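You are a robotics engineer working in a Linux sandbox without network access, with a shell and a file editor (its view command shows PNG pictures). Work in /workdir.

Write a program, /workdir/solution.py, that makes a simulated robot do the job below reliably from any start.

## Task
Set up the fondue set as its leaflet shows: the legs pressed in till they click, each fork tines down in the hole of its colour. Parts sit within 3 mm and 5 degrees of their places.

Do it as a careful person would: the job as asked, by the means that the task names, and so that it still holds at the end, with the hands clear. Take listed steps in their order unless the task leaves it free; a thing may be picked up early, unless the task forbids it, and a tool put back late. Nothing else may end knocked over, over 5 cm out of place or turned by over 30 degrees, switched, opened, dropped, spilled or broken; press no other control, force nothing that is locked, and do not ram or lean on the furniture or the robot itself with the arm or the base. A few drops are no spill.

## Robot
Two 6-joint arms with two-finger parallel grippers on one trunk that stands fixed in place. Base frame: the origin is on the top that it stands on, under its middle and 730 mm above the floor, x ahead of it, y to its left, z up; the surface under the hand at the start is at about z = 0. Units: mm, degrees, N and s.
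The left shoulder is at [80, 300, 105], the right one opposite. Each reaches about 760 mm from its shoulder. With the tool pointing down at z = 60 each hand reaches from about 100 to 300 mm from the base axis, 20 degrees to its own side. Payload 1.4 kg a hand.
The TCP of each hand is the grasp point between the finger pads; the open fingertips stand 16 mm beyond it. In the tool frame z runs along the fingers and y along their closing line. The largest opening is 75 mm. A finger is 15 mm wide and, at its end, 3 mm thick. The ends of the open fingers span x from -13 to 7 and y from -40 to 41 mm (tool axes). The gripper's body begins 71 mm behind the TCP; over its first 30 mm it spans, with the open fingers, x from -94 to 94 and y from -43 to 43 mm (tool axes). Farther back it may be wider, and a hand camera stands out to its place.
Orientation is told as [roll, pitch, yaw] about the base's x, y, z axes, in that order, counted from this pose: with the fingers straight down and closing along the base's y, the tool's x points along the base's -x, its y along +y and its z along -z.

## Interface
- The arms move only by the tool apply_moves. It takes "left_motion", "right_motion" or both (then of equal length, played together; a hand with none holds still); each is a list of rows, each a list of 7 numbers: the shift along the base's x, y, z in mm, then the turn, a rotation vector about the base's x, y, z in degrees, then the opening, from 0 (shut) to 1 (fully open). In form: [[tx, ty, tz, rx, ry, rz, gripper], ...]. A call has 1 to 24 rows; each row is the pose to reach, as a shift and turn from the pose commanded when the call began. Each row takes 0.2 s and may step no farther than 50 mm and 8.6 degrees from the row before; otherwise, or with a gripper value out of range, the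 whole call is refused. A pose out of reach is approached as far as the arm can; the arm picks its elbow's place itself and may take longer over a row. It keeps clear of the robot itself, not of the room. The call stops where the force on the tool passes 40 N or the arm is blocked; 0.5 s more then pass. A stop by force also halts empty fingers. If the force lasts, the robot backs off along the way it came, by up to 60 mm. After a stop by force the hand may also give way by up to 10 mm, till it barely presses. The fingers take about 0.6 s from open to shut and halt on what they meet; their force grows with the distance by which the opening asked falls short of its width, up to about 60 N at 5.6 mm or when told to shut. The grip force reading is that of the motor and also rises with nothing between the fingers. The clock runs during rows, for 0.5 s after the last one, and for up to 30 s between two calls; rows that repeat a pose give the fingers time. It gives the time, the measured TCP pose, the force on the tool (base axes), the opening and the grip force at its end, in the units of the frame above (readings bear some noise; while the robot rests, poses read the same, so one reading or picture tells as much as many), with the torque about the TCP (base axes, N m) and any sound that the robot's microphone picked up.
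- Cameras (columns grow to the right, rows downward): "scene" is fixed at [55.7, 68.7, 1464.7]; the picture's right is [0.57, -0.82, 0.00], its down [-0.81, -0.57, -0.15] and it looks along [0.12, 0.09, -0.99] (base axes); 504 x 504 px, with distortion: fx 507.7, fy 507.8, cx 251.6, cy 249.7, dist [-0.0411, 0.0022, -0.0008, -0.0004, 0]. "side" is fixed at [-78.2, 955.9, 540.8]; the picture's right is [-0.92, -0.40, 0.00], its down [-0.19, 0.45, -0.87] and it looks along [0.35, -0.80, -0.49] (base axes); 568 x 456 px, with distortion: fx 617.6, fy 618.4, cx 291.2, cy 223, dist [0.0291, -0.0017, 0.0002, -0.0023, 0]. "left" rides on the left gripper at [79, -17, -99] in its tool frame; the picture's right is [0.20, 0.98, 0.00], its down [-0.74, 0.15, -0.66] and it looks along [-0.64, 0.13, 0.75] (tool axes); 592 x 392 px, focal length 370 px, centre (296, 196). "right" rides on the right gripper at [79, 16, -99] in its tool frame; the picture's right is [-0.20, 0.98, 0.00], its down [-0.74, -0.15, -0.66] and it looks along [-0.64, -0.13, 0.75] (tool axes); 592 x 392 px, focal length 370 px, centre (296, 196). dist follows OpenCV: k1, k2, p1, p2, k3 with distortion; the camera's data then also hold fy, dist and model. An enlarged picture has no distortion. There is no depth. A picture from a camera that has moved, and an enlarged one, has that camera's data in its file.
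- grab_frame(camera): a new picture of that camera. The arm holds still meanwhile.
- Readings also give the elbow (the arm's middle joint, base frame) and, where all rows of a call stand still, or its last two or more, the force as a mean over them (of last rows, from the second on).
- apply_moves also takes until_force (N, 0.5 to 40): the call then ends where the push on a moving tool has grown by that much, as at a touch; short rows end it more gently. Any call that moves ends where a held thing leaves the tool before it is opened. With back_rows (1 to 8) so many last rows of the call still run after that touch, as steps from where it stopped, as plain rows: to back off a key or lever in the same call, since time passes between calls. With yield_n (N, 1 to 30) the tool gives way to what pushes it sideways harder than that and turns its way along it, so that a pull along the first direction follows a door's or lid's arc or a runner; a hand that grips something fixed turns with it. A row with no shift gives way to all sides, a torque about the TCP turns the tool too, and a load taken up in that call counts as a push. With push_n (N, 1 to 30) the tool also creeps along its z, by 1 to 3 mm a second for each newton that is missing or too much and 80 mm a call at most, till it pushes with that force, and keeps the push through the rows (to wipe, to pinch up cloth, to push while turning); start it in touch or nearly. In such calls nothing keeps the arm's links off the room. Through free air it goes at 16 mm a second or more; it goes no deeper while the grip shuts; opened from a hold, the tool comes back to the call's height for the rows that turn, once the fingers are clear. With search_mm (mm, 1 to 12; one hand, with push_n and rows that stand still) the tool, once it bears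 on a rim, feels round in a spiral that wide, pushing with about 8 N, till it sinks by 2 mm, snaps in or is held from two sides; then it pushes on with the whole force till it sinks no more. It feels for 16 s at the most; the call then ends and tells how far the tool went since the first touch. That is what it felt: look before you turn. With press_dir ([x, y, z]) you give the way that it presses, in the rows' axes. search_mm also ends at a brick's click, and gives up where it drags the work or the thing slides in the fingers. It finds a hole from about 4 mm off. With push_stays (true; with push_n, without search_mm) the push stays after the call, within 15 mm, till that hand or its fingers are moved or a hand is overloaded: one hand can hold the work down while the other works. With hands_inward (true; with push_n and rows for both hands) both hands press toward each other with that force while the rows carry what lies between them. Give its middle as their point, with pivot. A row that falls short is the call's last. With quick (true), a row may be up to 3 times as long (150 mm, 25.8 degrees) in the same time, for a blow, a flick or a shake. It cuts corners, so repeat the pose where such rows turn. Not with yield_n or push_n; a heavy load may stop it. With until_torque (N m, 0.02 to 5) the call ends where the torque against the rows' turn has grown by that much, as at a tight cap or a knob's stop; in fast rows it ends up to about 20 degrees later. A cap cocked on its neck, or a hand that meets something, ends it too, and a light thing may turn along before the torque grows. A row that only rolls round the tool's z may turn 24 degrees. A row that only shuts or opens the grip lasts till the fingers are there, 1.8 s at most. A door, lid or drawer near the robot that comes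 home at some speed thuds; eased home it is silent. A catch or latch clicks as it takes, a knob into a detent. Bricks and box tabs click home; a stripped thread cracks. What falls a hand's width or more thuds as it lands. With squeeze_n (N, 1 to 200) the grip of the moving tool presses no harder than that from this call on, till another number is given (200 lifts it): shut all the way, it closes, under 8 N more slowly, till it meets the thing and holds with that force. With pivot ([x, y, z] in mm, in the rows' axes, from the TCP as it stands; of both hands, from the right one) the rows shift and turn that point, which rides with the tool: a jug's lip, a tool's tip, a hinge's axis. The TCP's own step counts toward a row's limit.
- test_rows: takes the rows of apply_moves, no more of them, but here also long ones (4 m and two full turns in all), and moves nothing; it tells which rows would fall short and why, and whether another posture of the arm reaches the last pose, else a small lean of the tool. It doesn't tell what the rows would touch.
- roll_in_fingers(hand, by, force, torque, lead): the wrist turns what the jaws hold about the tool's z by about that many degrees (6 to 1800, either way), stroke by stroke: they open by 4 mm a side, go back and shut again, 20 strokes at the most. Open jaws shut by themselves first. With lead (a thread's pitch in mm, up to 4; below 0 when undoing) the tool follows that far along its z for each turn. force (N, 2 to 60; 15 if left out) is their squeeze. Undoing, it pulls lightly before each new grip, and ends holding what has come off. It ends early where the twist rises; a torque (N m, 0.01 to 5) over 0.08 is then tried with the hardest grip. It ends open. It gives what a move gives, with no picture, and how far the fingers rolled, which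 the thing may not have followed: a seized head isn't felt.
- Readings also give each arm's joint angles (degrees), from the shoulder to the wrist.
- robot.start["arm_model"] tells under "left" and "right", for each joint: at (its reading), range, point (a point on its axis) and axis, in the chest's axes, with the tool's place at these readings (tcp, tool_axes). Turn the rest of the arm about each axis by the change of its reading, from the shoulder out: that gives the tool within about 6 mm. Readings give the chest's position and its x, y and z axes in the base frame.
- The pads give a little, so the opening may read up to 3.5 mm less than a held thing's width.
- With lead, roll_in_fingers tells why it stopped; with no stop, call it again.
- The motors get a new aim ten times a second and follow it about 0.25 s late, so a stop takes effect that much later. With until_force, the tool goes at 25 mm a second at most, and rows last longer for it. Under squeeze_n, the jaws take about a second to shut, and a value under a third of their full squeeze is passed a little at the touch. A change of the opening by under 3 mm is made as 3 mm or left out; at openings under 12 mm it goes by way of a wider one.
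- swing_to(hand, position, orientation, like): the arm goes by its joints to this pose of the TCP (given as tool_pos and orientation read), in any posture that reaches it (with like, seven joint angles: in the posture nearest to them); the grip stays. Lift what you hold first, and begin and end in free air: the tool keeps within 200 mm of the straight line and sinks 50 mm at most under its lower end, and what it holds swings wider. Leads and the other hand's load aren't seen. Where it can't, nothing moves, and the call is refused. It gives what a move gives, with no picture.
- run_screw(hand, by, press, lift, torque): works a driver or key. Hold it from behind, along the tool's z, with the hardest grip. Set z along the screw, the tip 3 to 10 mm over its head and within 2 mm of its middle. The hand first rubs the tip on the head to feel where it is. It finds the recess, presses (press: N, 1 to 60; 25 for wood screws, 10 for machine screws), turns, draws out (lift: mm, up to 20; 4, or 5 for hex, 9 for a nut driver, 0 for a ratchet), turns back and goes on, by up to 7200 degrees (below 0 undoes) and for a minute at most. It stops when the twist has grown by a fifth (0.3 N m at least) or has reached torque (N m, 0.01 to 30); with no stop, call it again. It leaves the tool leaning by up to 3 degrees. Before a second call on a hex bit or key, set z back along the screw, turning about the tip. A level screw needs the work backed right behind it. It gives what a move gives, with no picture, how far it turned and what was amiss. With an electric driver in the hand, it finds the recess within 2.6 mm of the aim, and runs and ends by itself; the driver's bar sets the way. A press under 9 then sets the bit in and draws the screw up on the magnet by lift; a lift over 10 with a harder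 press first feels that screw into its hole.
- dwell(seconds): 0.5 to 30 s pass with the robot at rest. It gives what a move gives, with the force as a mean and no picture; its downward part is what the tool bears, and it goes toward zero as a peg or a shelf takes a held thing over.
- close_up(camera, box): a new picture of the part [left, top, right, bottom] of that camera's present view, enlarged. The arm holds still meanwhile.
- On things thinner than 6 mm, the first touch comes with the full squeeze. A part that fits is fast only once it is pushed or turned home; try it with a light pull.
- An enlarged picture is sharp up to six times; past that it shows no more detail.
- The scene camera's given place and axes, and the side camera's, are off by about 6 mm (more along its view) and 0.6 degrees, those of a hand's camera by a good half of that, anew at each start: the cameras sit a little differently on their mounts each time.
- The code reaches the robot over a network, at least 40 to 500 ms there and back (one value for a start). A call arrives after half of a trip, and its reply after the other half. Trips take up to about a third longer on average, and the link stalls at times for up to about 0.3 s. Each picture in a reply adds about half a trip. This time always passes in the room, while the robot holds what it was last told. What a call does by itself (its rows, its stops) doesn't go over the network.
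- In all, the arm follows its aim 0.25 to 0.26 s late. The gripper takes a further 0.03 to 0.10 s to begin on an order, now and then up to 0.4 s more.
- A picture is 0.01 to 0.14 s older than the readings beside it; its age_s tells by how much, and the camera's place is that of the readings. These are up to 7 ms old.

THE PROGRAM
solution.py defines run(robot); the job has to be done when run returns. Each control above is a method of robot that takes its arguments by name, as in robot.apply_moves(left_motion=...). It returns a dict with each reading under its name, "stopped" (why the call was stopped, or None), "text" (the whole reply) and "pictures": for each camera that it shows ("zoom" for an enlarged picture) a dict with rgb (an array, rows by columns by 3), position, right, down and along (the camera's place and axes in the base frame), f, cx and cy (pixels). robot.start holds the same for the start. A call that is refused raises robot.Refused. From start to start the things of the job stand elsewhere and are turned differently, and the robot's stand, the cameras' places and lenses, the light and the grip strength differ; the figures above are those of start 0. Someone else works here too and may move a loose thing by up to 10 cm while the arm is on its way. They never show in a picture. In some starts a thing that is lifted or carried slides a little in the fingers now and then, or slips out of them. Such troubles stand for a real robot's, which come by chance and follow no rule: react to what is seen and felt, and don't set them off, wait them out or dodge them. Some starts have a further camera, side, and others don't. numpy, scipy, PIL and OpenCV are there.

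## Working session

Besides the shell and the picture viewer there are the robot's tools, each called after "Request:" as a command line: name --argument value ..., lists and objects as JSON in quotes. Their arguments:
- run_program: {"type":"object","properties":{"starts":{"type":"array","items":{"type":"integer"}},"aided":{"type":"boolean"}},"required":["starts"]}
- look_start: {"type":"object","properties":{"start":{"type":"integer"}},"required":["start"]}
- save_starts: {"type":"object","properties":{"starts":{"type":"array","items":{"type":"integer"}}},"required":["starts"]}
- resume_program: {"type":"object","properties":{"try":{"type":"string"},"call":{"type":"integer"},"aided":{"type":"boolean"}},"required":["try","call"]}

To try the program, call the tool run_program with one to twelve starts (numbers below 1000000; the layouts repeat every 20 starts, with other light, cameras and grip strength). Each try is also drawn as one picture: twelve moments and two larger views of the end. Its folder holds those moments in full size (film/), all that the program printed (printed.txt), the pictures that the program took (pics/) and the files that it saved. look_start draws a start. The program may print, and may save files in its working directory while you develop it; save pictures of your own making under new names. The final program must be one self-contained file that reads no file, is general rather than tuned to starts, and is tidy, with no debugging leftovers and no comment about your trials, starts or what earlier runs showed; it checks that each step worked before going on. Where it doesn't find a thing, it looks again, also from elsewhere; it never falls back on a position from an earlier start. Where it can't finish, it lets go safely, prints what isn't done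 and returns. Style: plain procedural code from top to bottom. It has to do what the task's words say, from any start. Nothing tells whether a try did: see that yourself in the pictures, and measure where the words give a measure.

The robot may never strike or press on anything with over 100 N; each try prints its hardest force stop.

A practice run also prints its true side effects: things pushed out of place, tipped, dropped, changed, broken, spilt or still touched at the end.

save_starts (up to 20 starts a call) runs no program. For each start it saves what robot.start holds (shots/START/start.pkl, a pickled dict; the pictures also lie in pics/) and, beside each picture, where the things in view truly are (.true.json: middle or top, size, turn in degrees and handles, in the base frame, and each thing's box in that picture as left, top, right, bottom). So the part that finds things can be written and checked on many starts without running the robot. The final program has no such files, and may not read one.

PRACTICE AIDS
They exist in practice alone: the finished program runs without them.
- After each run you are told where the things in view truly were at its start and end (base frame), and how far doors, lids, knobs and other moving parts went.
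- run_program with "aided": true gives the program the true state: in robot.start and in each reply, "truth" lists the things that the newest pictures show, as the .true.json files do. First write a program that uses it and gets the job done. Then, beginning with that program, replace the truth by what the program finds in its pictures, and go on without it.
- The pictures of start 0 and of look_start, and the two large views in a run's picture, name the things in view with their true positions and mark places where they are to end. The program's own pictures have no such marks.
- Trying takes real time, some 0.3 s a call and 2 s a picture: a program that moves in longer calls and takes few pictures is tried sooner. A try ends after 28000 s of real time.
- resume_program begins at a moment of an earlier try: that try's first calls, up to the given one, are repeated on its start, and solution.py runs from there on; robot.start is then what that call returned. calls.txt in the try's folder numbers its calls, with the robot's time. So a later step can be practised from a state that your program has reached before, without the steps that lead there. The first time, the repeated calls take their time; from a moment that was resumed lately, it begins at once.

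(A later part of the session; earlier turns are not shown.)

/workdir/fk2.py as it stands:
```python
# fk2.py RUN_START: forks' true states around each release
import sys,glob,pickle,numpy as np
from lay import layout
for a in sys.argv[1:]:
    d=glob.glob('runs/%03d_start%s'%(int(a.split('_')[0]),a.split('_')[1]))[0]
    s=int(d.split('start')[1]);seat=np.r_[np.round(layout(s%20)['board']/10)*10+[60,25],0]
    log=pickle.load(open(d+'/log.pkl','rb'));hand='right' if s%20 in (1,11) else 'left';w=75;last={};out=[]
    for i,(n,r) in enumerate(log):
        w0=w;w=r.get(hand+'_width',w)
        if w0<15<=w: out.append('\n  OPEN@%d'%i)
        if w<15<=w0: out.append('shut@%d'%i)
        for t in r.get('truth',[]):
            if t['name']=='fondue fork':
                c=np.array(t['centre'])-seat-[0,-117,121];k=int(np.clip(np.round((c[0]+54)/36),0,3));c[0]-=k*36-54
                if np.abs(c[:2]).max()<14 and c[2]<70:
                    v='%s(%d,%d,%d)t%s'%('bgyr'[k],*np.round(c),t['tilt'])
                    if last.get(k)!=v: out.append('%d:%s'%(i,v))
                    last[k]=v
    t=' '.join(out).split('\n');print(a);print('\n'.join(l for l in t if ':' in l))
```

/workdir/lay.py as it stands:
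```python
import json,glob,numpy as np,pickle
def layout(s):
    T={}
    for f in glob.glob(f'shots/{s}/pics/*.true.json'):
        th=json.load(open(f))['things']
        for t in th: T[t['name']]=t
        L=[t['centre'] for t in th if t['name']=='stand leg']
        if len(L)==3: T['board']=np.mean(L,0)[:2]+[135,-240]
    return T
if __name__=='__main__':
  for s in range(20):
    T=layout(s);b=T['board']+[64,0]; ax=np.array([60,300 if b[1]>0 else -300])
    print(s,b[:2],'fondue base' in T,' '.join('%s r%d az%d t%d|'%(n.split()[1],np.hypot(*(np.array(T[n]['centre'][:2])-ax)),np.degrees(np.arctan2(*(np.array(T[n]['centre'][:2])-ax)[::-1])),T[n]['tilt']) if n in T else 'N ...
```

Request:
run_program --starts '[42,44,46,51,57,0,5,21]' --aided true

```text
start 42: the program ran to its end; ended at 1391 s after 762 calls; force stops 0; side effects: none; picture: runs/016_start42/film.png
truly, at the start (base frame, mm): burner cup middle [249.0, 325.0, 24.0], turned 17.0 degrees; fuel tin middle [115.0, 147.0, 15.0], turned -111.0 degrees; burner lid middle [240.0, 149.0, 25.0], turned -105.0 degrees; pot ring middle [425.0, -5.0, 16.0], turned -90.0 degrees; fondue pot middle [327.0, 472.0, 41.0], turned 20.0 degrees; fondue fork middle [261.0, -19.0, 27.0], turned -90.0 degrees; fondue fork middle [261.0, 65.0, 27.0], turned -90.0 degrees; fondue fork middle [261.0, -61.0, 27.0], turned -90.0 degrees; fondue fork middle [261.0, 23.0, 27.0], turned -90.0 degrees; stand leg middle [185.0, 530.0, 60.0], turned -90.0 degrees; stand leg middle [185.0, 480.0, 60.0], turned -90.0 degrees; stand leg middle [185.0, 430.0, 60.0], turned -90.0 degrees; fondue base middle [384.0, 240.0, 45.0], turned -90.0 degrees; teal t-shirt middle [338.0, -211.0, 32.0], its own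 corners (two of the hem, then the upper outer ends) [[259.0, -215.0, 1.0], [331.0, -207.0, 1.0], [387.0, -309.0, 1.0], [283.0, -134.0, 1.0]], the middle of its top edge [422.0, -233.0, 5.0], 20% lying open; grey work board middle [320.0, 240.0, 16.0], turned -90.0 degrees; fondue set leaflet middle [595.0, 240.0, 133.0], turned -90.0 degrees
truly, at the end (base frame, mm): burner cup middle [380.0, 266.0, 42.0], turned -3.0 degrees; fuel tin middle [381.0, 264.0, 47.0], turned -53.0 degrees; burner lid middle [380.0, 265.0, 64.0], turned -65.0 degrees; pot ring middle [380.0, 264.0, 116.0], turned -64.0 degrees; fondue pot middle [380.0, 264.0, 146.0], turned -95.0 degrees; fondue fork middle [432.0, 149.0, 121.0], turned 90.0 degrees; fondue fork middle [395.0, 147.0, 121.0], turned 90.0 degrees; fondue fork middle [370.0, 149.0, 120.0], turned 89.0 degrees; fondue fork middle [261.0, 23.0, 27.0], turned -90.0 degrees; stand leg middle [351.0, 215.0, 76.0], turned -166.0 degrees; stand leg middle [351.0, 315.0, 76.0], turned -141.0 degrees; stand leg middle [438.0, 265.0, 76.0], turned -149.0 degrees; teal t-shirt middle [338.0, -211.0, 32.0], its own corners (two of the hem, then the upper outer ends) [[259.0, -215.0, 1.0], [331.0, -207.0, 1.0], [387.0, -309.0, 1.0], [283.0, -134.0, 1.0]], the middle of its top edge [422.0, -233.0, 5.0], 20% lying open; grey work board middle [320.0, 240.0, 16.0], turned -90.0 degrees; fondue base middle [384.0, 240.0, 45.0], turned -90.0 degrees; fondue set leaflet middle [595.0, 240.0, 133.0], turned -90.0 degrees
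ok cup 88 229.1; ok tin 117 278.4; ok lid 144 323.0; ok leg 1 168 362.8; ok leg 2 192 400.4; ok leg 3 215 438.7; ok ring 242 485.4; ok pot 277 554.9; ok red fork 361 685.4; yellow fork: there is no free way for the arm
ok yellow fork 533 966.0; green fork: there is no way to bring the green fork to its place
green fork: there is no way to bring the green fork to its place
green fork: there is no way to bring the green fork to its place
green fork: there is no way to bring the green fork to its place
green fork: there is no way to bring the green fork to its place
green fork: there is no way to bring the green fork to its place
green fork: there is no way to bring the green fork to its place
green fork: there is no way to bring the green fork to its place
green fork: there is no way to bring the green fork to its place
green fork: there is no way to bring the green fork to its place
green fork: there is no way to bring the green fork to its place
Stopped: the green fork couldn't be set in its place. Not done: green fork, blue fork.

start 44: the program ran to its end; ended at 1611 s after 985 calls; force stops 0; side effects: none; picture: runs/016_start44/film.png
truly, at the start (base frame, mm): burner cup middle [213.0, 187.0, 24.0], turned 11.0 degrees; fuel tin middle [92.0, 120.0, 15.0], turned -127.0 degrees; burner lid middle [244.0, 304.0, 25.0], turned 79.0 degrees; pot ring middle [425.0, 45.0, 16.0], turned -90.0 degrees; fondue pot middle [306.0, 531.0, 41.0], turned 58.0 degrees; fondue fork middle [261.0, 31.0, 27.0], turned -90.0 degrees; fondue fork middle [261.0, 115.0, 27.0], turned -90.0 degrees; fondue fork middle [261.0, -11.0, 27.0], turned -90.0 degrees; fondue fork middle [261.0, 73.0, 27.0], turned -90.0 degrees; stand leg middle [185.0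, 580.0, 60.0], turned -90.0 degrees; stand leg middle [185.0, 530.0, 60.0], turned -90.0 degrees; stand leg middle [185.0, 480.0, 60.0], turned -90.0 degrees; fondue base middle [384.0, 290.0, 45.0], turned -90.0 degrees; grey work board middle [320.0, 290.0, 16.0], turned -90.0 degrees; teal t-shirt middle [338.0, -161.0, 32.0], its own corners (two of the hem, then the upper outer ends) [[259.0, -165.0, 1.0], [331.0, -157.0, 1.0], [387.0, -259.0, 1.0], [283.0, -84.0, 1.0]], the middle of its top edge [422.0, -183.0, 5.0], 20% lying open; fondue set leaflet middle [595.0, 290.0, 133.0], turned -90.0 degrees
truly, at the end (base frame, mm): burner cup middle [379.0, 314.0, 42.0], turned 43.0 degrees; burner lid middle [379.0, 315.0, 64.0], turned 74.0 degrees; pot ring middle [380.0, 315.0, 116.0], turned -50.0 degrees; fondue pot middle [380.0, 315.0, 146.0], turned 93.0 degrees; fondue fork middle [431.0, 198.0, 121.0], turned 89.0 degrees; fondue fork middle [406.0, 199.0, 120.0], turned 90.0 degrees; fondue fork middle [370.0, 198.0, 120.0], turned 90.0 degrees; fondue fork middle [261.0, 73.0, 27.0], turned -90.0 degrees; stand leg middle [351.0, 265.0, 76.0], turned -157.0 degrees; stand leg middle [351.0, 365.0, 76.0], turned -127.0 degrees; stand leg middle [438.0, 315.0, 76.0], turned -137.0 degrees; grey work board middle [320.0, 290.0, 16.0], turned -90.0 degrees; fondue base middle [384.0, 290.0, 45.0], turned -90.0 degrees; teal t-shirt middle [338.0, -161.0, 32.0], its own corners (two of the hem, then the upper outer ends) [[259.0, -165.0, 1.0], [331.0, -157.0, 1.0], [387.0, -259.0, 1.0], [283.0, -84.0, 1.0]], the middle of its top edge [422.0, -183.0, 5.0], 20% lying open; fondue set leaflet middle [595.0, 290.0, 133.0], turned -90.0 degrees; lid middle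 [615.0, -280.0, 167.0], turned -90.0 degrees
ok cup 68 158.7; ok tin 104 224.2; ok lid 133 265.7; ok leg 1 158 304.6; ok leg 2 181 338.8; ok leg 3 205 375.9; ok ring 233 419.1; ok pot 270 489.8; ok red fork 467 779.8; ok yellow fork 722 1166.7; green fork: the arm was stopped on its way
green fork: the arm was stopped on its way
green fork: there is no way to bring the green fork to its place
green fork: there is no free way for the arm
green fork: the green fork is no longer where it was
green fork: there is no way to bring the green fork to its place
green fork: there is no way to bring the green fork to its place
green fork: there is no way to bring the green fork to its place
green fork: there is no way to bring the green fork to its place
Stopped: the green fork couldn't be set in its place. Not done: green fork, blue fork.

start 46: the program ran to its end; ended at 1691 s after 984 calls; force stops 0; side effects: none; picture: runs/016_start46/film.png
truly, at the start (base frame, mm): burner cup middle [285.0, 364.0, 24.0], turned 33.0 degrees; fuel tin middle [177.0, 161.0, 15.0], turned 54.0 degrees; burner lid middle [278.0, 265.0, 25.0], turned 146.0 degrees; pot ring middle [475.0, -5.0, 16.0], turned -90.0 degrees; fondue pot middle [415.0, 465.0, 41.0], turned 0.0 degrees; fondue fork middle [311.0, -19.0, 27.0], turned -90.0 degrees; fondue fork middle [311.0, 65.0, 27.0], turned -90.0 degrees; fondue fork middle [311.0, -61.0, 27.0], turned -90.0 degrees; fondue fork middle [311.0, 23.0, 27.0], turned -90.0 degrees; stand leg middle [235.0, 530.0, 60.0], turned -90.0 degrees; stand leg middle [235.0, 480.0, 60.0], turned -90.0 degrees; stand leg middle [235.0, 430.0, 60.0], turned -90.0 degrees; fondue base middle [434.0, 240.0, 45.0], turned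 -90.0 degrees; teal t-shirt middle [388.0, -211.0, 32.0], its own corners (two of the hem, then the upper outer ends) [[309.0, -215.0, 1.0], [381.0, -207.0, 1.0], [437.0, -309.0, 1.0], [333.0, -134.0, 1.0]], the middle of its top edge [472.0, -233.0, 5.0], 20% lying open; grey work board middle [370.0, 240.0, 16.0], turned -90.0 degrees; fondue set leaflet middle [645.0, 240.0, 133.0], turned -90.0 degrees
truly, at the end (base frame, mm): burner cup middle [429.0, 264.0, 42.0], turned 4.0 degrees; fuel tin middle [431.0, 264.0, 47.0], turned 90.0 degrees; burner lid middle [430.0, 265.0, 64.0], turned 145.0 degrees; pot ring middle [430.0, 266.0, 116.0], turned -58.0 degrees; fondue pot middle [429.0, 264.0, 146.0], turned -92.0 degrees; fondue fork middle [480.0, 147.0, 121.0], turned 89.0 degrees; fondue fork middle [439.0, 147.0, 120.0], turned 90.0 degrees; fondue fork middle [411.0, 154.0, 121.0], turned 89.0 degrees; fondue fork middle [383.0, 147.0, 120.0], turned 90.0 degrees; stand leg middle [401.0, 315.0, 76.0], turned -146.0 degrees; stand leg middle [487.0, 264.0, 76.0], turned -148.0 degrees; stand leg middle [400.0, 215.0, 76.0], turned -135.0 degrees; grey work board middle [370.0, 240.0, 16.0], turned -90.0 degrees; teal t-shirt middle [388.0, -211.0, 32.0], its own corners (two of the hem, then the upper outer ends) [[309.0, -215.0, 1.0], [381.0, -207.0, 1.0], [437.0, -309.0, 1.0], [333.0, -134.0, 1.0]], the middle of its top edge [472.0, -233.0, 5.0], 20% lying open; fondue base middle [433.0, 240.0, 45.0], turned -90.0 degrees; fondue set leaflet middle [645.0, 240.0, 133.0], turned -90.0 degrees
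ok cup 71 174.9; ok tin 99 221.7; ok lid 128 265.4; ok leg 1 153 303.7; ok leg 2 177 341.3; ok leg 3 201 378.9; ok ring 228 425.7; ok pot 262 491.9; red fork: there is no way to bring the red fork to its place
ok red fork 431 775.2; ok yellow fork 590 1034.7; green fork: there is no free way for the arm
green fork: there is no way to bring the green fork to its place
ok green fork 760 1314.5; blue fork: there is no way to bring the blue fork to its place
blue fork: there is no way to bring the blue fork to its place
ok blue fork 982 1674.5; The fondue set is set up.

start 51: the program ran to its end; ended at 1490 s after 843 calls; force stops 0; side effects: none; picture: runs/016_start51/film.png
truly, at the start (base frame, mm): burner cup middle [296.0, -36.0, 24.0], turned -169.0 degrees; fuel tin middle [157.0, -262.0, 15.0], turned -141.0 degrees; burner lid middle [300.0, -129.0, 25.0], turned 101.0 degrees; pot ring middle [514.0, -444.0, 16.0], turned 85.0 degrees; fondue pot middle [346.0, 127.0, 41.0], turned -9.0 degrees; fondue fork middle [311.0, -419.0, 27.0], turned -90.0 degrees; fondue fork middle [311.0, -335.0, 27.0], turned -90.0 degrees; fondue fork middle [311.0, -461.0, 27.0], turned -90.0 degrees; fondue fork middle [311.0, -377.0, 27.0], turned -90.0 degrees; stand leg middle [235.0, 130.0, 60.0], turned -90.0 degrees; stand leg middle [235.0, 80.0, 60.0], turned -90.0 degrees; stand leg middle [235.0, 30.0, 60.0], turned -90.0 degrees; red napkin middle [365.0, 348.0, 17.0], its own corners [[344.0, 452.0, 1.0], [272.0, 335.0, 5.0], [356.0, 204.0, 26.0], [467.0, 404.0, 1.0]], 35% lying open; fondue base middle [434.0, -160.0, 45.0], turned -90.0 degrees; grey work board middle [370.0, -160.0, 16.0], turned -90.0 degrees; lid middle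 [665.0, 260.0, 167.0], turned -90.0 degrees
truly, at the end (base frame, mm): burner cup middle [429.0, -136.0, 42.0], turned 171.0 degrees; fuel tin middle [429.0, -135.0, 47.0], turned -177.0 degrees; burner lid middle [429.0, -135.0, 64.0], turned 90.0 degrees; pot ring middle [428.0, -135.0, 116.0], turned 121.0 degrees; fondue pot middle [429.0, -136.0, 146.0], turned -89.0 degrees; fondue fork middle [481.0, -253.0, 121.0], turned 89.0 degrees; fondue fork middle [442.0, -253.0, 121.0], turned 90.0 degrees; fondue fork middle [408.0, -253.0, 121.0], turned 89.0 degrees; fondue fork middle [380.0, -252.0, 121.0], turned 89.0 degrees; stand leg middle [488.0, -135.0, 76.0], turned -146.0 degrees; stand leg middle [401.0, -85.0, 76.0], turned -124.0 degrees; stand leg middle [400.0, -185.0, 76.0], turned -134.0 degrees; red napkin middle [365.0, 348.0, 17.0], its own corners [[344.0, 452.0, 1.0], [272.0, 335.0, 5.0], [356.0, 204.0, 26.0], [467.0, 404.0, 1.0]], 35% lying open; grey work board middle [370.0, -160.0, 16.0], turned -90.0 degrees; fondue base middle [433.0, -160.0, 45.0], turned -90.0 degrees; teal t-shirt middle [388.0, -611.0, 32.0], its own corners (two of the hem, then the upper outer ends) [[309.0, -615.0, 1.0], [381.0, -607.0, 1.0], [437.0, -709.0, 1.0], [333.0, -534.0, 1.0]], the middle of its top edge [472.0, -633.0, 5.0], 20% lying open
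ok cup 68 170.6; ok tin 96 219.3; ok lid 123 265.2; ok leg 1 147 305.6; ok leg 2 172 346.9; ok leg 3 196 385.2; ok ring 224 432.0; pot: the arm was stopped on its way
ok pot 303 572.0; ok red fork 394 710.3; yellow fork: the arm was stopped on its way
ok yellow fork 587 1034.7; ok green fork 639 1127.5; blue fork: the arm was stopped on its way
blue fork: the arm was stopped on its way
ok blue fork 840 1468.4; The fondue set is set up.

start 57: the program ran to its end; ended at 1680 s after 1057 calls; force stops 0; side effects: none; picture: runs/016_start57/film.png
truly, at the start (base frame, mm): burner cup middle [271.0, 248.0, 24.0], turned 93.0 degrees; fuel tin middle [190.0, 148.0, 20.0], turned -95.0 degrees; burner lid middle [153.0, 61.0, 15.0], turned 152.0 degrees; pot ring middle [475.0, -5.0, 16.0], turned -90.0 degrees; fondue pot middle [410.0, 503.0, 41.0], turned -2.0 degrees; fondue fork middle [311.0, -19.0, 27.0], turned -90.0 degrees; fondue fork middle [311.0, 65.0, 27.0], turned -90.0 degrees; fondue fork middle [311.0, -61.0, 27.0], turned -90.0 degrees; fondue fork middle [311.0, 23.0, 27.0], turned -90.0 degrees; stand leg middle [235.0, 530.0, 60.0], turned -90.0 degrees; stand leg middle [235.0, 480.0, 60.0], turned -90.0 degrees; stand leg middle [235.0, 430.0, 60.0], turned -90.0 degrees; teal t-shirt middle [388.0, -211.0, 32.0], its own corners (two of the hem, then the upper outer ends) [[309.0, -215.0, 1.0], [381.0, -207.0, 1.0], [437.0, -309.0, 1.0], [333.0, -134.0, 1.0]], the middle of its top edge [472.0, -233.0, 5.0], 20% lying open; fondue base middle [434.0, 240.0, 45.0], turned -90.0 degrees; grey work board middle [370.0, 240.0, 16.0], turned -90.0 degrees; fondue set leaflet middle [645.0, 240.0, 133.0], turned -90.0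 degrees
truly, at the end (base frame, mm): burner cup middle [429.0, 266.0, 42.0], turned 97.0 degrees; fuel tin middle [430.0, 265.0, 47.0], turned 14.0 degrees; burner lid middle [430.0, 265.0, 64.0], turned -145.0 degrees; pot ring middle [430.0, 266.0, 116.0], turned -64.0 degrees; fondue pot middle [430.0, 265.0, 146.0], turned -93.0 degrees; fondue fork middle [480.0, 149.0, 121.0], turned 90.0 degrees; fondue fork middle [445.0, 147.0, 121.0], turned 83.0 degrees; fondue fork middle [408.0, 147.0, 121.0], turned 89.0 degrees; fondue fork middle [373.0, 143.0, 121.0], turned 89.0 degrees; stand leg middle [401.0, 215.0, 76.0], turned -152.0 degrees; stand leg middle [401.0, 315.0, 76.0], turned -138.0 degrees; stand leg middle [488.0, 265.0, 76.0], turned -132.0 degrees; grey work board middle [370.0, 240.0, 16.0], turned -90.0 degrees; teal t-shirt middle [388.0, -211.0, 32.0], its own corners (two of the hem, then the upper outer ends) [[309.0, -215.0, 1.0], [381.0, -207.0, 1.0], [437.0, -309.0, 1.0], [333.0, -134.0, 1.0]], the middle of its top edge [472.0, -233.0, 5.0], 20% lying open; fondue base middle [434.0, 240.0, 45.0], turned -90.0 degrees; fondue set leaflet middle [645.0, 240.0, 133.0], turned -90.0 degrees
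ok cup 68 157.2; ok tin 97 201.9; ok lid 124 243.9; ok leg 1 149 282.1; ok leg 2 175 320.2; ok leg 3 199 357.1; ok ring 226 401.8; ok pot 263 469.0; red fork: there is no way to bring the red fork to its place
red fork: there is no way to bring the red fork to its place
ok red fork 532 878.4; ok yellow fork 683 1110.6; green fork: there is no free way for the arm
ok green fork 908 1441.2; blue fork: there is no free way for the arm
ok blue fork 1055 1664.3; The fondue set is set up.

start 0: the program ran to its end; ended at 1274 s after 674 calls; force stops 0; side effects: none; picture: runs/016_start0/film.png
truly, at the start (base frame, mm): burner cup middle [216.0, 369.0, 24.0], turned -105.0 degrees; fuel tin middle [250.0, 259.0, 25.0], turned 123.0 degrees; burner lid middle [115.0, 86.0, 15.0], turned -47.0 degrees; pot ring middle [425.0, -5.0, 16.0], turned -90.0 degrees; fondue pot middle [389.0, 504.0, 41.0], turned -96.0 degrees; fondue fork middle [261.0, -19.0, 27.0], turned -90.0 degrees; fondue fork middle [261.0, 65.0, 27.0], turned -90.0 degrees; fondue fork middle [261.0, -61.0, 27.0], turned -90.0 degrees; fondue fork middle [261.0, 23.0, 27.0], turned -90.0 degrees; stand leg middle [185.0, 530.0, 60.0], turned -90.0 degrees; stand leg middle [185.0, 480.0, 60.0], turned -90.0 degrees; stand leg middle [185.0, 430.0, 60.0], turned -90.0 degrees; fondue base middle [384.0, 240.0, 45.0], turned -90.0 degrees; teal t-shirt middle [338.0, -211.0, 32.0], its own corners (two of the hem, then the upper outer ends) [[259.0, -215.0, 1.0], [331.0, -207.0, 1.0], [387.0, -309.0, 1.0], [283.0, -134.0, 1.0]], the middle of its top edge [422.0, -233.0, 5.0], 20% lying open; grey work board middle [320.0, 240.0, 16.0], turned -90.0 degrees; fondue set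 leaflet middle [598.0, 224.0, 133.0], turned -90.0 degrees
truly, at the end (base frame, mm): burner cup middle [380.0, 266.0, 42.0], turned -100.0 degrees; fuel tin middle [379.0, 265.0, 47.0], turned 145.0 degrees; burner lid middle [381.0, 265.0, 64.0], turned 25.0 degrees; pot ring middle [380.0, 265.0, 116.0], turned -63.0 degrees; fondue pot middle [382.0, 265.0, 146.0], turned -89.0 degrees; fondue fork middle [432.0, 148.0, 121.0], turned 89.0 degrees; fondue fork middle [395.0, 149.0, 121.0], turned 90.0 degrees; fondue fork middle [361.0, 143.0, 121.0], turned 84.0 degrees; fondue fork middle [324.0, 147.0, 121.0], turned 90.0 degrees; stand leg middle [351.0, 215.0, 76.0], turned -162.0 degrees; stand leg middle [351.0, 315.0, 76.0], turned -135.0 degrees; stand leg middle [438.0, 265.0, 76.0], turned -137.0 degrees; teal t-shirt middle [338.0, -211.0, 32.0], its own corners (two of the hem, then the upper outer ends) [[259.0, -215.0, 1.0], [331.0, -207.0, 1.0], [387.0, -309.0, 1.0], [283.0, -134.0, 1.0]], the middle of its top edge [422.0, -233.0, 5.0], 20% lying open; grey work board middle [320.0, 240.0, 16.0], turned -90.0 degrees; fondue base middle [384.0, 240.0, 45.0], turned -90.0 degrees; lid middle [615.0, -330.0, 167.0], turned -90.0 degrees
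ok cup 67 168.5; ok tin 95 213.3; ok lid 124 262.6; ok leg 1 149 304.4; ok leg 2 174 344.7; ok leg 3 198 385.2; ok ring 225 432.1; ok pot 330 633.6; ok red fork 375 711.8; yellow fork: there is no way to bring the yellow fork to its place
ok yellow fork 521 959.6; green fork: there is no way to bring the green fork to its place
green fork: there is no way to bring the green fork to its place
green fork: there is no way to bring the green fork to its place
green fork: there is no way to bring the green fork to its place
green fork: the arm was stopped on its way
ok green fork 603 1133.0; ok blue fork 672 1258.5; The fondue set is set up.

start 5: the program ran to its end; ended at 386 s after 204 calls; force stops 0; side effects: none; picture: runs/016_start5/film.png
truly, at the start (base frame, mm): burner cup middle [257.0, 393.0, 24.0], turned -171.0 degrees; fuel tin middle [220.0, 295.0, 25.0], turned -90.0 degrees; burner lid middle [169.0, 215.0, 25.0], turned -122.0 degrees; pot ring middle [425.0, 45.0, 16.0], turned -90.0 degrees; fondue pot middle [365.0, 515.0, 41.0], turned 0.0 degrees; fondue fork middle [261.0, 31.0, 27.0], turned -90.0 degrees; fondue fork middle [261.0, 115.0, 27.0], turned -90.0 degrees; fondue fork middle [261.0, -11.0, 27.0], turned -90.0 degrees; fondue fork middle [261.0, 73.0, 27.0], turned -90.0 degrees; stand leg middle [185.0, 580.0, 60.0], turned -90.0 degrees; stand leg middle [185.0, 530.0, 60.0], turned -90.0 degrees; stand leg middle [185.0, 480.0, 60.0], turned -90.0 degrees; fondue base middle [384.0, 290.0, 45.0], turned -90.0 degrees; grey work board middle [320.0, 290.0, 16.0], turned -90.0 degrees; teal t-shirt middle [338.0, -161.0, 32.0], its own corners (two of the hem, then the upper outer ends) [[259.0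, -165.0, 1.0], [331.0, -157.0, 1.0], [387.0, -259.0, 1.0], [283.0, -84.0, 1.0]], the middle of its top edge [422.0, -183.0, 5.0], 20% lying open; fondue set leaflet middle [598.0, 290.0, 133.0], turned -90.0 degrees
truly, at the end (base frame, mm): burner cup middle [379.0, 316.0, 42.0], turned 163.0 degrees; fuel tin middle [380.0, 317.0, 47.0], turned -100.0 degrees; burner lid middle [379.0, 316.0, 64.0], turned -105.0 degrees; pot ring middle [425.0, 45.0, 16.0], turned -90.0 degrees; fondue pot middle [365.0, 515.0, 41.0], turned 0.0 degrees; fondue fork middle [261.0, 31.0, 27.0], turned -90.0 degrees; fondue fork middle [261.0, 115.0, 27.0], turned -90.0 degrees; fondue fork middle [261.0, -11.0, 27.0], turned -90.0 degrees; fondue fork middle [261.0, 73.0, 27.0], turned -90.0 degrees; stand leg middle [438.0, 315.0, 76.0], turned -157.0 degrees; stand leg middle [351.0, 365.0, 76.0], turned -137.0 degrees; stand leg middle [185.0, 480.0, 60.0], turned -90.0 degrees; grey work board middle [320.0, 290.0, 16.0], turned -90.0 degrees; fondue base middle [384.0, 290.0, 45.0], turned -90.0 degrees; teal t-shirt middle [338.0, -161.0, 32.0], its own corners (two of the hem, then the upper outer ends) [[259.0, -165.0, 1.0], [331.0, -157.0, 1.0], [387.0, -259.0, 1.0], [283.0, -84.0, 1.0]], the middle of its top edge [422.0, -183.0, 5.0], 20% lying open; fondue set leaflet middle [598.0, 290.0, 133.0], turned -90.0 degrees
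ok cup 83 212.9; ok tin 113 255.3; ok lid 141 296.0; ok leg 1 165 334.5; ok leg 2 188 368.6; leg 3: there is no place to look from
leg 3: there is no place to look from
leg 3: there is no place to look from
leg 3: there is no place to look from
leg 3: there is no place to look from
leg 3: there is no place to look from
leg 3: there is no place to look from
leg 3: there is no place to look from
leg 3: there is no place to look from
leg 3: there is no place to look from
leg 3: there is no place to look from
leg 3: there is no place to look from
leg 3: there is no place to look from
leg 3: there is no place to look from
leg 3: there is no place to look from
leg 3: there is no place to look from
Stopped: the leg 3 couldn't be set in its place. Not done: leg 3, ring, pot, red fork, yellow fork, green fork, blue fork.

start 21: the program ran to its end; ended at 1096 s after 567 calls; force stops 0; side effects: fondue fork red is still touched; picture: runs/016_start21/film.png
truly, at the start (base frame, mm): burner cup middle [293.0, -94.0, 24.0], turned 178.0 degrees; fuel tin middle [148.0, -270.0, 15.0], turned -175.0 degrees; burner lid middle [157.0, -349.0, 15.0], turned -95.0 degrees; pot ring middle [475.0, -405.0, 16.0], turned -90.0 degrees; fondue pot middle [400.0, 86.0, 41.0], turned 17.0 degrees; fondue fork middle [311.0, -419.0, 27.0], turned -90.0 degrees; fondue fork middle [311.0, -335.0, 27.0], turned -90.0 degrees; fondue fork middle [311.0, -461.0, 27.0], turned -90.0 degrees; fondue fork middle [311.0, -377.0, 27.0], turned -90.0 degrees; stand leg middle [235.0, 130.0, 60.0], turned -90.0 degrees; stand leg middle [235.0, 80.0, 60.0], turned -90.0 degrees; stand leg middle [235.0, 30.0, 60.0], turned -90.0 degrees; red napkin middle [365.0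, 348.0, 17.0], its own corners [[344.0, 452.0, 1.0], [272.0, 335.0, 5.0], [356.0, 204.0, 26.0], [467.0, 404.0, 1.0]], 35% lying open; fondue base middle [434.0, -160.0, 45.0], turned -90.0 degrees; grey work board middle [370.0, -160.0, 16.0], turned -90.0 degrees; fondue set leaflet middle [649.0, -201.0, 133.0], turned -90.0 degrees
truly, at the end (base frame, mm): burner cup middle [429.0, -135.0, 42.0], turned 161.0 degrees; fuel tin middle [427.0, -136.0, 47.0], turned 102.0 degrees; burner lid middle [429.0, -136.0, 64.0], turned 90.0 degrees; pot ring middle [428.0, -135.0, 116.0], turned -59.0 degrees; fondue pot middle [429.0, -135.0, 146.0], turned 90.0 degrees; fondue fork middle [479.0, -251.0, 398.0], turned 90.0 degrees; fondue fork middle [311.0, -335.0, 27.0], turned -90.0 degrees; fondue fork middle [311.0, -461.0, 27.0], turned -90.0 degrees; fondue fork middle [311.0, -377.0, 27.0], turned -90.0 degrees; stand leg middle [401.0, -185.0, 76.0], turned -134.0 degrees; stand leg middle [401.0, -85.0, 76.0], turned -126.0 degrees; stand leg middle [488.0, -135.0, 76.0], turned -127.0 degrees; fondue base middle [434.0, -160.0, 45.0], turned -90.0 degrees; grey work board middle [370.0, -160.0, 16.0], turned -90.0 degrees; fondue set leaflet middle [649.0, -201.0, 133.0], turned -90.0 degrees; lid middle [665.0, 260.0, 167.0], turned -90.0 degrees
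ok cup 79 199.4; ok tin 113 264.4; ok lid 145 327.1; ok leg 1 173 371.6; ok leg 2 197 413.3; ok leg 3 222 455.7; ok ring 257 524.4; pot: the pot is no longer where it was
pot: the arm was stopped on its way
pot: the arm was stopped on its way
pot: the arm was stopped on its way
pot: the arm was stopped on its way
pot: the arm was stopped on its way
pot: the arm was stopped on its way
pot: the arm was stopped on its way
pot: the arm was stopped on its way
ok pot 381 792.9; red fork: the red fork doesn't go in
red fork: the red fork doesn't go in
red fork: the red fork doesn't go in
red fork: there is no way to bring the red fork to its place
red fork: there is no way to bring the red fork to its place
red fork: there is no way to bring the red fork to its place
red fork: there is no way to bring the red fork to its place
red fork: there is no way to bring the red fork to its place
red fork: a move was refused (row 1 steps farther than a row can; nothing moved)
red fork: a move was refused (row 1 steps farther than a row can; nothing moved)
red fork: a move was refused (row 1 steps farther than a row can; nothing moved)
red fork: a move was refused (row 1 steps farther than a row can; nothing moved)
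Stopped: the red fork couldn't be set in its place. Not done: red fork, yellow fork, green fork, blue fork.
The hands couldn't be drawn clear: a move was refused (row 1 steps farther than a row can; nothing moved).
```

```bash
cd /workdir && python3 fk2.py 16_42 16_57 | cut -c1-330 | head -40
```

```text
16_42
  OPEN@270 shut@288 294:r(-1,2,58)t1 296:r(-1,2,57)t1 298:r(-2,2,57)t1 300:r(-1,-1,53)t0 301:r(0,-2,56)t0 302:r(-1,-1,55)t0 303:r(0,-1,55)t0 305:r(-1,0,46)t0 306:r(1,0,10)t0 311:r(-2,1,11)t0 312:r(-3,1,3)t0 313:r(-2,1,9)t1 314:r(-2,1,3)t1 315:r(-2,1,9)t1 316:r(-3,1,3)t1 317:r(-2,0,9)t1 318:r(-3,0,2)t1 319:r(-2,0,11)t1 320:r(-2,0
  OPEN@324 324:r(-3,0,0)t1 shut@336 337:r(0,0,5)t0 338:r(1,0,6)t0 342:r(-2,1,8)t0 343:r(-2,1,2)t0 344:r(-2,1,9)t1 345:r(-2,1,2)t1 346:r(-2,2,8)t1 347:r(-2,2,1)t1 348:r(-2,2,8)t1 349:r(-2,2,2)t1 350:r(-2,2,9)t1 351:r(-2,2,3)t1 352:r(-2,2,8)t1 353:r(-2,2,2)t1 
  OPEN@355 355:r(-3,1,0)t0 371:r(-2,1,0)t0 shut@372 378:y(-2,2,56)t1 385:y(0,0,54)t0 387:y(1,0,45)t0 388:y(1,-1,11)t0 389:y(-1,0,12)t1 390:y(-1,1,4)t1 391:y(-2,0,12)t0 392:y(-2,1,4)t0 393:y(0,-1,13)t0 394:y(0,-1,5)t0 395:y(-1,1,11)t1 396:y(-1,1,5)t1 397:y(-1,1,12)t1 398:y(-1,1,5)t0 399:y(-1,0,11)t1 400:y(-1,1,2)t1 
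  OPEN@402 402:y(-1,-2,0)t2 403:y(-4,-2,0)t3 shut@415 416:y(2,0,6)t1 420:y(2,0,7)t1 422:y(-2,0,9)t1 423:y(-3,1,1)t1 424:y(-2,0,10)t1 425:y(-2,0,3)t1 426:y(-2,0,9)t0 427:y(-3,1,3)t0 428:y(-2,1,9)t1 429:y(-2,1,1)t0 430:y(-2,0,10)t1 431:y(-2,0,2)t0 432:y(-2,-1,10)t1 433:y(-2,0,3)t1 
  OPEN@435 435:y(-4,0,0)t2 shut@446 447:y(-1,0,6)t1 448:y(-1,0,7)t1 453:y(-3,1,8)t0 454:y(-3,1,2)t0 455:y(-2,1,9)t0 456:y(-2,1,2)t0 457:y(-2,0,10)t1 458:y(-2,1,2)t0 
  OPEN@460 460:y(-4,1,0)t1 shut@471 471:y(-3,1,0)t1 472:y(-1,0,6)t1 475:y(-1,0,6)t0 478:y(-2,0,9)t0 479:y(-3,0,3)t0 480:y(-2,0,8)t0 481:y(-3,1,1)t0 482:y(-2,-1,10)t0 483:y(-2,0,2)t0 484:y(-2,0,10)t0 485:y(-2,-1,2)t0 486:y(-2,-1,10)t0 487:y(-2,0,2)t0 488:y(-2,0,10)t0 489:y(-2,0,3)t0 
  OPEN@491 491:y(8,-1,-1)t7 shut@502 503:y(7,0,43)t7 507:y(-1,3,57)t5 513:y(1,1,54)t0 515:y(1,1,46)t1 516:y(1,0,10)t1 521:y(-2,-1,12)t1 522:y(-3,0,4)t1 523:y(-2,-1,10)t1 524:y(-2,-1,3)t1 525:y(-3,-1,10)t0 526:y(-3,-1,4)t1 
  OPEN@528 528:y(-3,-1,0)t1 shut@545 551:g(1,3,58)t1 558:g(0,0,53)t0 559:g(0,0,55)t0 560:g(1,0,56)t0 562:g(0,1,44)t0 563:g(1,1,10)t0 569:g(-2,1,10)t0 570:g(-2,1,3)t0 571:g(-2,1,2)t0 
  OPEN@572 572:g(8,1,-1)t7 shut@583 583:g(8,0,-1)t7 584:g(7,1,45)t7 588:g(1,0,58)t1 594:g(0,0,54)t0 597:g(1,0,45)t0 598:g(2,0,10)t0 603:g(-1,1,11)t0 604:g(-2,1,3)t0 
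  OPEN@606 606:g(-5,1,0)t3 shut@617 618:g(0,0,5)t1 623:g(-3,0,9)t0 624:g(-3,0,1)t0 625:g(-3,0,10)t0 626:g(-3,0,2)t0 627:g(-1,0,10)t1 628:g(-2,1,2)t1 629:g(-2,0,9)t1 630:g(-3,0,2)t1 631:g(-2,0,11)t0 632:g(-3,0,3)t0 633:g(-3,0,9)t0 634:g(-3,1,2)t0 
  OPEN@636 636:g(-3,1,0)t1 shut@647 647:g(-3,-1,0)t1 648:g(0,0,6)t0 651:g(1,0,6)t0 653:g(-3,0,10)t0 654:g(-3,0,3)t0 655:g(-3,0,9)t0 656:g(-2,0,1)t0 657:g(-3,-1,10)t0 658:g(-3,0,3)t0 659:g(-3,0,10)t0 660:g(-3,0,3)t0 661:g(-1,0,10)t1 662:g(-2,1,2)t0 
  OPEN@664 664:g(8,1,-1)t7 shut@675 675:g(8,0,0)t7 676:g(8,1,45)t7 680:g(1,1,57)t2 686:g(1,0,55)t0 688:g(0,0,55)t0 690:g(0,1,45)t0 691:g(1,1,10)t0 696:g(-2,1,11)t0 697:g(-3,1,4)t0 698:g(-3,1,9)t0 699:g(-3,1,3)t0 700:g(-2,0,9)t0 701:g(-2,0,2)t0 
  OPEN@703 703:g(8,1,-1)t7
16_57
  OPEN@256 shut@274 280:r(1,0,58)t1 282:r(2,0,61)t0 286:r(0,2,52)t0 288:r(1,2,53)t0 289:r(0,1,53)t0 291:r(0,1,42)t0 292:r(0,1,9)t0 297:r(-1,1,12)t1 298:r(-2,1,4)t1 299:r(-2,1,10)t0 300:r(-2,1,2)t0 301:r(-2,0,10)t1 302:r(-3,0,4)t1 303:r(-2,0,9)t0 304:r(-2,1,2)t0 305:r(-1,0,10)t0 306:r(-2,1,3)t0 
  OPEN@308 308:r(-4,0,0)t2 shut@319 320:r(1,0,7)t1 325:r(-2,1,6)t1 326:r(-2,2,1)t1 327:r(-1,1,8)t1 328:r(-1,1,2)t1 329:r(-1,2,8)t1 330:r(-1,1,2)t1 
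  OPEN@332 332:r(8,-1,-1)t7 shut@349 349:r(8,-1,0)t7 350:r(0,0,6)t1 351:r(0,0,7)t0 355:r(-2,0,11)t1 356:r(-2,0,5)t1 357:r(-2,0,8)t1 358:r(-2,0,3)t1 359:r(-2,0,8)t1 360:r(-2,0,2)t1 361:r(-2,0,9)t1 362:r(-2,0,3)t1 363:r(-2,0,8)t1 364:r(-2,0,2)t1 365:r(-2,0,9)t1 366:r(-2,0,3)t1 
  OPEN@368 368:r(8,-1,-1)t7 shut@380 381:r(8,-1,42)t7 385:r(-8,1,59)t7 386:r(-8,1,58)t7 391:r(0,0,55)t0 392:r(0,-1,55)t0 394:r(0,-1,46)t0 395:r(1,-1,11)t0 398:r(1,-1,10)t0 400:r(-2,1,10)t0 401:r(-3,0,3)t1 402:r(-1,1,11)t1 403:r(-2,1,3)t1 404:r(-3,0,10)t1 405:r(-3,0,3)t1 406:r(-2,-1,10)t1 407:r(-3,0,3)t1 
  OPEN@409 409:r(-4,0,0)t1 shut@420 421:r(2,-1,7)t0 422:r(2,0,7)t0 426:r(-1,1,10)t0 427:r(-3,1,3)t0 428:r(-3,1,7)t1 429:r(-2,1,1)t1 430:r(-2,1,10)t1 431:r(-3,1,4)t1 432:r(-2,1,9)t0 433:r(-3,1,3)t1 434:r(-3,1,8)t0 435:r(-3,1,3)t0 436:r(-2,1,9)t0 437:r(-2,1,2)t0 
  OPEN@439 439:r(8,1,-1)t7 shut@451 452:r(8,1,45)t7 456:r(-6,0,59)t7 462:r(0,-1,54)t1 463:r(0,0,54)t1 464:r(0,0,54)t0 465:r(1,0,55)t0 467:r(1,0,46)t0 468:r(1,-1,11)t1 473:r(0,0,11)t1 474:r(-1,0,5)t1 475:r(-1,0,8)t1 476:r(-1,1,2)t1 477:r(-1,0,9)t2 478:r(-1,0,3)t2 479:r(-1,0,9)t2 480:r(-1,1,2)t2 481:r(-1,1,10)t2 482:r(-1,1,3)t2 48
  OPEN@486 486:r(8,1,-1)t7 shut@502 503:r(8,1,43)t7 507:r(-8,0,59)t7 513:r(0,0,54)t0 514:r(0,-1,54)t0 516:r(0,0,46)t1 517:r(1,0,11)t1 518:r(1,0,11)t0 522:r(-2,1,11)t0 523:r(-2,0,4)t1 524:r(-2,0,10)t1 525:r(-3,1,3)t1 
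  OPEN@527 527:r(-3,1,0)t1 shut@544 550:y(1,0,58)t0 552:y(1,0,57)t0 556:y(1,1,53)t0 558:y(0,1,46)t0 559:y(1,1,11)t0 564:y(-3,1,11)t0 565:y(-3,0,4)t0 566:y(-2,0,9)t1 567:y(-3,1,2)t1 568:y(-2,0,10)t1 569:y(-3,1,3)t1 570:y(-2,0,10)t1 571:y(-2,0,3)t1 
  OPEN@573 573:y(-4,0,0)t2 shut@585 585:y(-4,1,0)t2 586:y(-2,-1,8)t0 589:y(-1,0,8)t0 591:y(-2,1,9)t1 592:y(-3,1,2)t1 593:y(-2,1,9)t1 594:y(-3,1,2)t0 595:y(-3,1,9)t1 596:y(-3,1,1)t1 597:r(-4,1,0)t1 597:y(-2,1,10)t1 598:y(-2,1,3)t1 599:y(-2,1,9)t1 600:y(-3,1,2)t1 601:y(-2,0,10)t1 602:y(-3,1,2)t0 
  OPEN@604 604:y(8,1,-1)t7 shut@615 615:y(8,0,0)t7 616:y(1,0,10)t3 617:y(1,0,9)t3 619:y(1,0,10)t3 621:y(-3,0,10)t0 622:y(-3,0,3)t0 
  OPEN@624 624:y(-4,-1,0)t2 shut@635 635:y(-4,1,0)t2 636:y(-1,0,7)t1 641:y(-3,1,9)t0 642:y(-3,1,2)t0 643:y(-2,1,8)t1 644:y(-3,1,1)t1 645:y(-2,1,9)t1 646:y(-3,1,2)t1 
  OPEN@648 648:y(8,1,-1)t7 shut@659 659:y(7,-1,0)t7 660:y(3,1,9)t4 664:y(3,0,9)t4 665:y(-3,-1,9)t0 666:y(-3,-1,2)t0 667:y(-3,0,10)t1 668:y(-3,0,4)t1 669:y(-3,1,8)t1 670:y(-3,0,2)t1 671:y(-3,-1,9)t0 672:y(-3,-1,3)t0 673:y(-3,-1,9)t0 674:y(-3,-1,3)t0 675:y(-3,-1,9)t0 676:y(-3,-1,3)t1 
  OPEN@678 678:y(-3,-1,0)t1 shut@696 702:g(2,0,59)t1 704:g(2,0,60)t0 708:g(1,1,52)t0 709:g(0,1,53)t0 710:g(1,2,54)t0 712:g(1,1,45)t0 713:g(1,1,10)t0 716:g(1,1,9)t0 718:g(0,1,11)t0 719:g(-2,0,3)t0 720:g(-2,0,11)t0 721:g(-2,0,3)t0 
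  OPEN@723 723:g(8,0,-1)t7 shut@734 735:g(8,0,43)t7 739:g(-1,1,60)t1 746:g(0,1,55)t0 747:g(0,0,55)t0 749:g(0,0,45)t0 750:g(1,0,10)t0 751:g(-1,0,12)t1 752:g(-2,0,4)t0 753:g(-2,-1,11)t1 754:g(-1,-1,4)t1 755:g(-2,0,11)t1 756:g(-2,0,4)t0 
  OPEN@758 758:g(-2,5,0)t3 759:g(-5,3,0)t3 shut@771 771:g(-4,3,0)t3 772:g(-1,0,7)t0 775:g(-1,1,7)t0 777:g(-2,0,8)t0 778:g(-2,1,1)t0 779:g(-2,1,8)t0 780:g(-2,1,2)t0 781:g(-2,1,8)t0 782:g(-2,0,1)t0 783:g(-2,0,9)t0 784:g(-2,0,3)t0 785:g(-2,0,9)t0 786:g(-2,0,1)t0 787:g(-2,0,9)t0 788:g(-2,0,2)t0 
  OPEN@790 790:g(-3,3,0)t2 791:g(-3,5,0)t3 shut@801 801:g(-3,4,0)t3 802:g(0,0,6)t1 808:g(-3,-1,8)t0 809:g(-3,-1,1)t1 810:g(-3,-1,9)t0 811:g(-3,0,2)t0 812:g(-3,0,9)t0 813:g(-3,0,3)t0 814:g(-3,0,8)t0 815:g(-3,0,1)t0 816:g(-3,-1,8)t1 817:g(-3,0,2)t1 818:g(-3,-1,8)t1 819:g(-3,0,2)t1 
  OPEN@821 821:g(8,0,-1)t7 shut@832 832:g(8,0,0)t7 833:g(0,0,5)t1 839:g(-3,0,10)t0 840:g(-3,0,3)t0 
  OPEN@842 842:g(-3,-1,0)t1 shut@853 853:g(-4,-1,0)t1 854:g(0,-1,8)t1 859:g(-2,0,10)t1 860:g(-3,1,2)t1 861:g(-3,0,8)t0 862:g(-3,1,2)t0 863:g(-2,0,9)t0 864:g(-2,1,1)t0 865:g(-2,1,11)t1 866:g(-2,1,3)t0 867:g(-2,1,9)t0 868:g(-2,1,2)t1 869:g(-3,1,10)t0 870:g(-3,1,3)t0 
  OPEN@872 872:g(8,1,-1)t7 shut@883 883:g(8,1,0)t7 884:g(0,0,7)t1 885:g(-1,0,6)t1 890:g(-3,-1,10)t0 891:g(-3,-1,3)t0 892:g(-3,-1,8)t1 893:g(-3,0,3)t1 894:g(-3,-1,10)t1 895:g(-3,-1,3)t1 896:g(-3,-1,9)t1 897:g(-3,0,2)t0 898:g(-3,-1,10)t0 899:g(-3,-1,3)t0 900:g(-3,-1,10)t1 901:g(-3,-1,3)t1 
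  OPEN@903 903:g(-4,-1,0)t1 shut@921 927:b(1,1,60)t1 929:b(1,1,59)t1 934:b(0,0,54)t0 935:b(0,-1,54)t0 937:b(0,-1,45)t0 938:b(0,-1,10)t0 939:b(-1,-1,13)t0 940:b(-2,0,4)t1 941:b(-2,0,12)t0 942:b(-2,-1,4)t0 943:b(-2,0,12)t0 944:b(-3,0,5)t0 945:b(-1,-1,11)t1 946:b(-2,0,3)t0 947:b(-2,-1,12)t0 948:b(-2,-1,4)t0 
  OPEN@950 950:b(-4,-1,0)t2 shut@963 964:b(-1,0,8)t0 969:b(-3,1,10)t0 970:b(-3,1,3)t0 
  OPEN@972 972:b(8,1,-1)t7 shut@983 983:b(8,0,0)t7 984:b(4,1,12)t5 987:b(4,0,12)t5 989:g(-4,-1,0)t2 989:b(-3,0,10)t0 990:b(-3,0,3)t0 991:b(-3,-1,10)t0 992:b(-3,0,3)t0 
  OPEN@994 994:b(-2,-3,0)t2 995:b(-3,-5,0)t3 shut@1005 1005:b(-3,-5,0)t4 1006:b(1,0,7)t1 1007:b(1,0,8)t1 1011:b(-3,1,9)t0 1012:b(-3,1,2)t0 1013:b(-3,0,10)t0 1014:b(-3,1,2)t0 1015:b(-2,1,10)t0 1016:b(-3,1,2)t0 1017:b(-3,1,10)t0 1018:b(-3,1,3)t0 1019:b(-2,1,9)t1 1020:b(-3,1,1)t0 1021:b(-2,1,9)t0 1022:b(-2,2,2)t0 
  OPEN@1024 1024:b(-2,4,0)t2 shut@1035 1036:b(-2,0,7)t0 1041:b(-3,0,9)t0 1042:b(-3,0,3)t0 1043:b(-3,-1,9)t1 1044:b(-3,-1,4)t1 1045:b(-3,-1,9)t0 1046:b(-3,-1,2)t0 1047:b(-3,0,8)t0 1048:b(-3,0,3)t0 
  OPEN@1050 1050:b(-2,-3,0)t2 1051:b(-3,-5,0)t4
```

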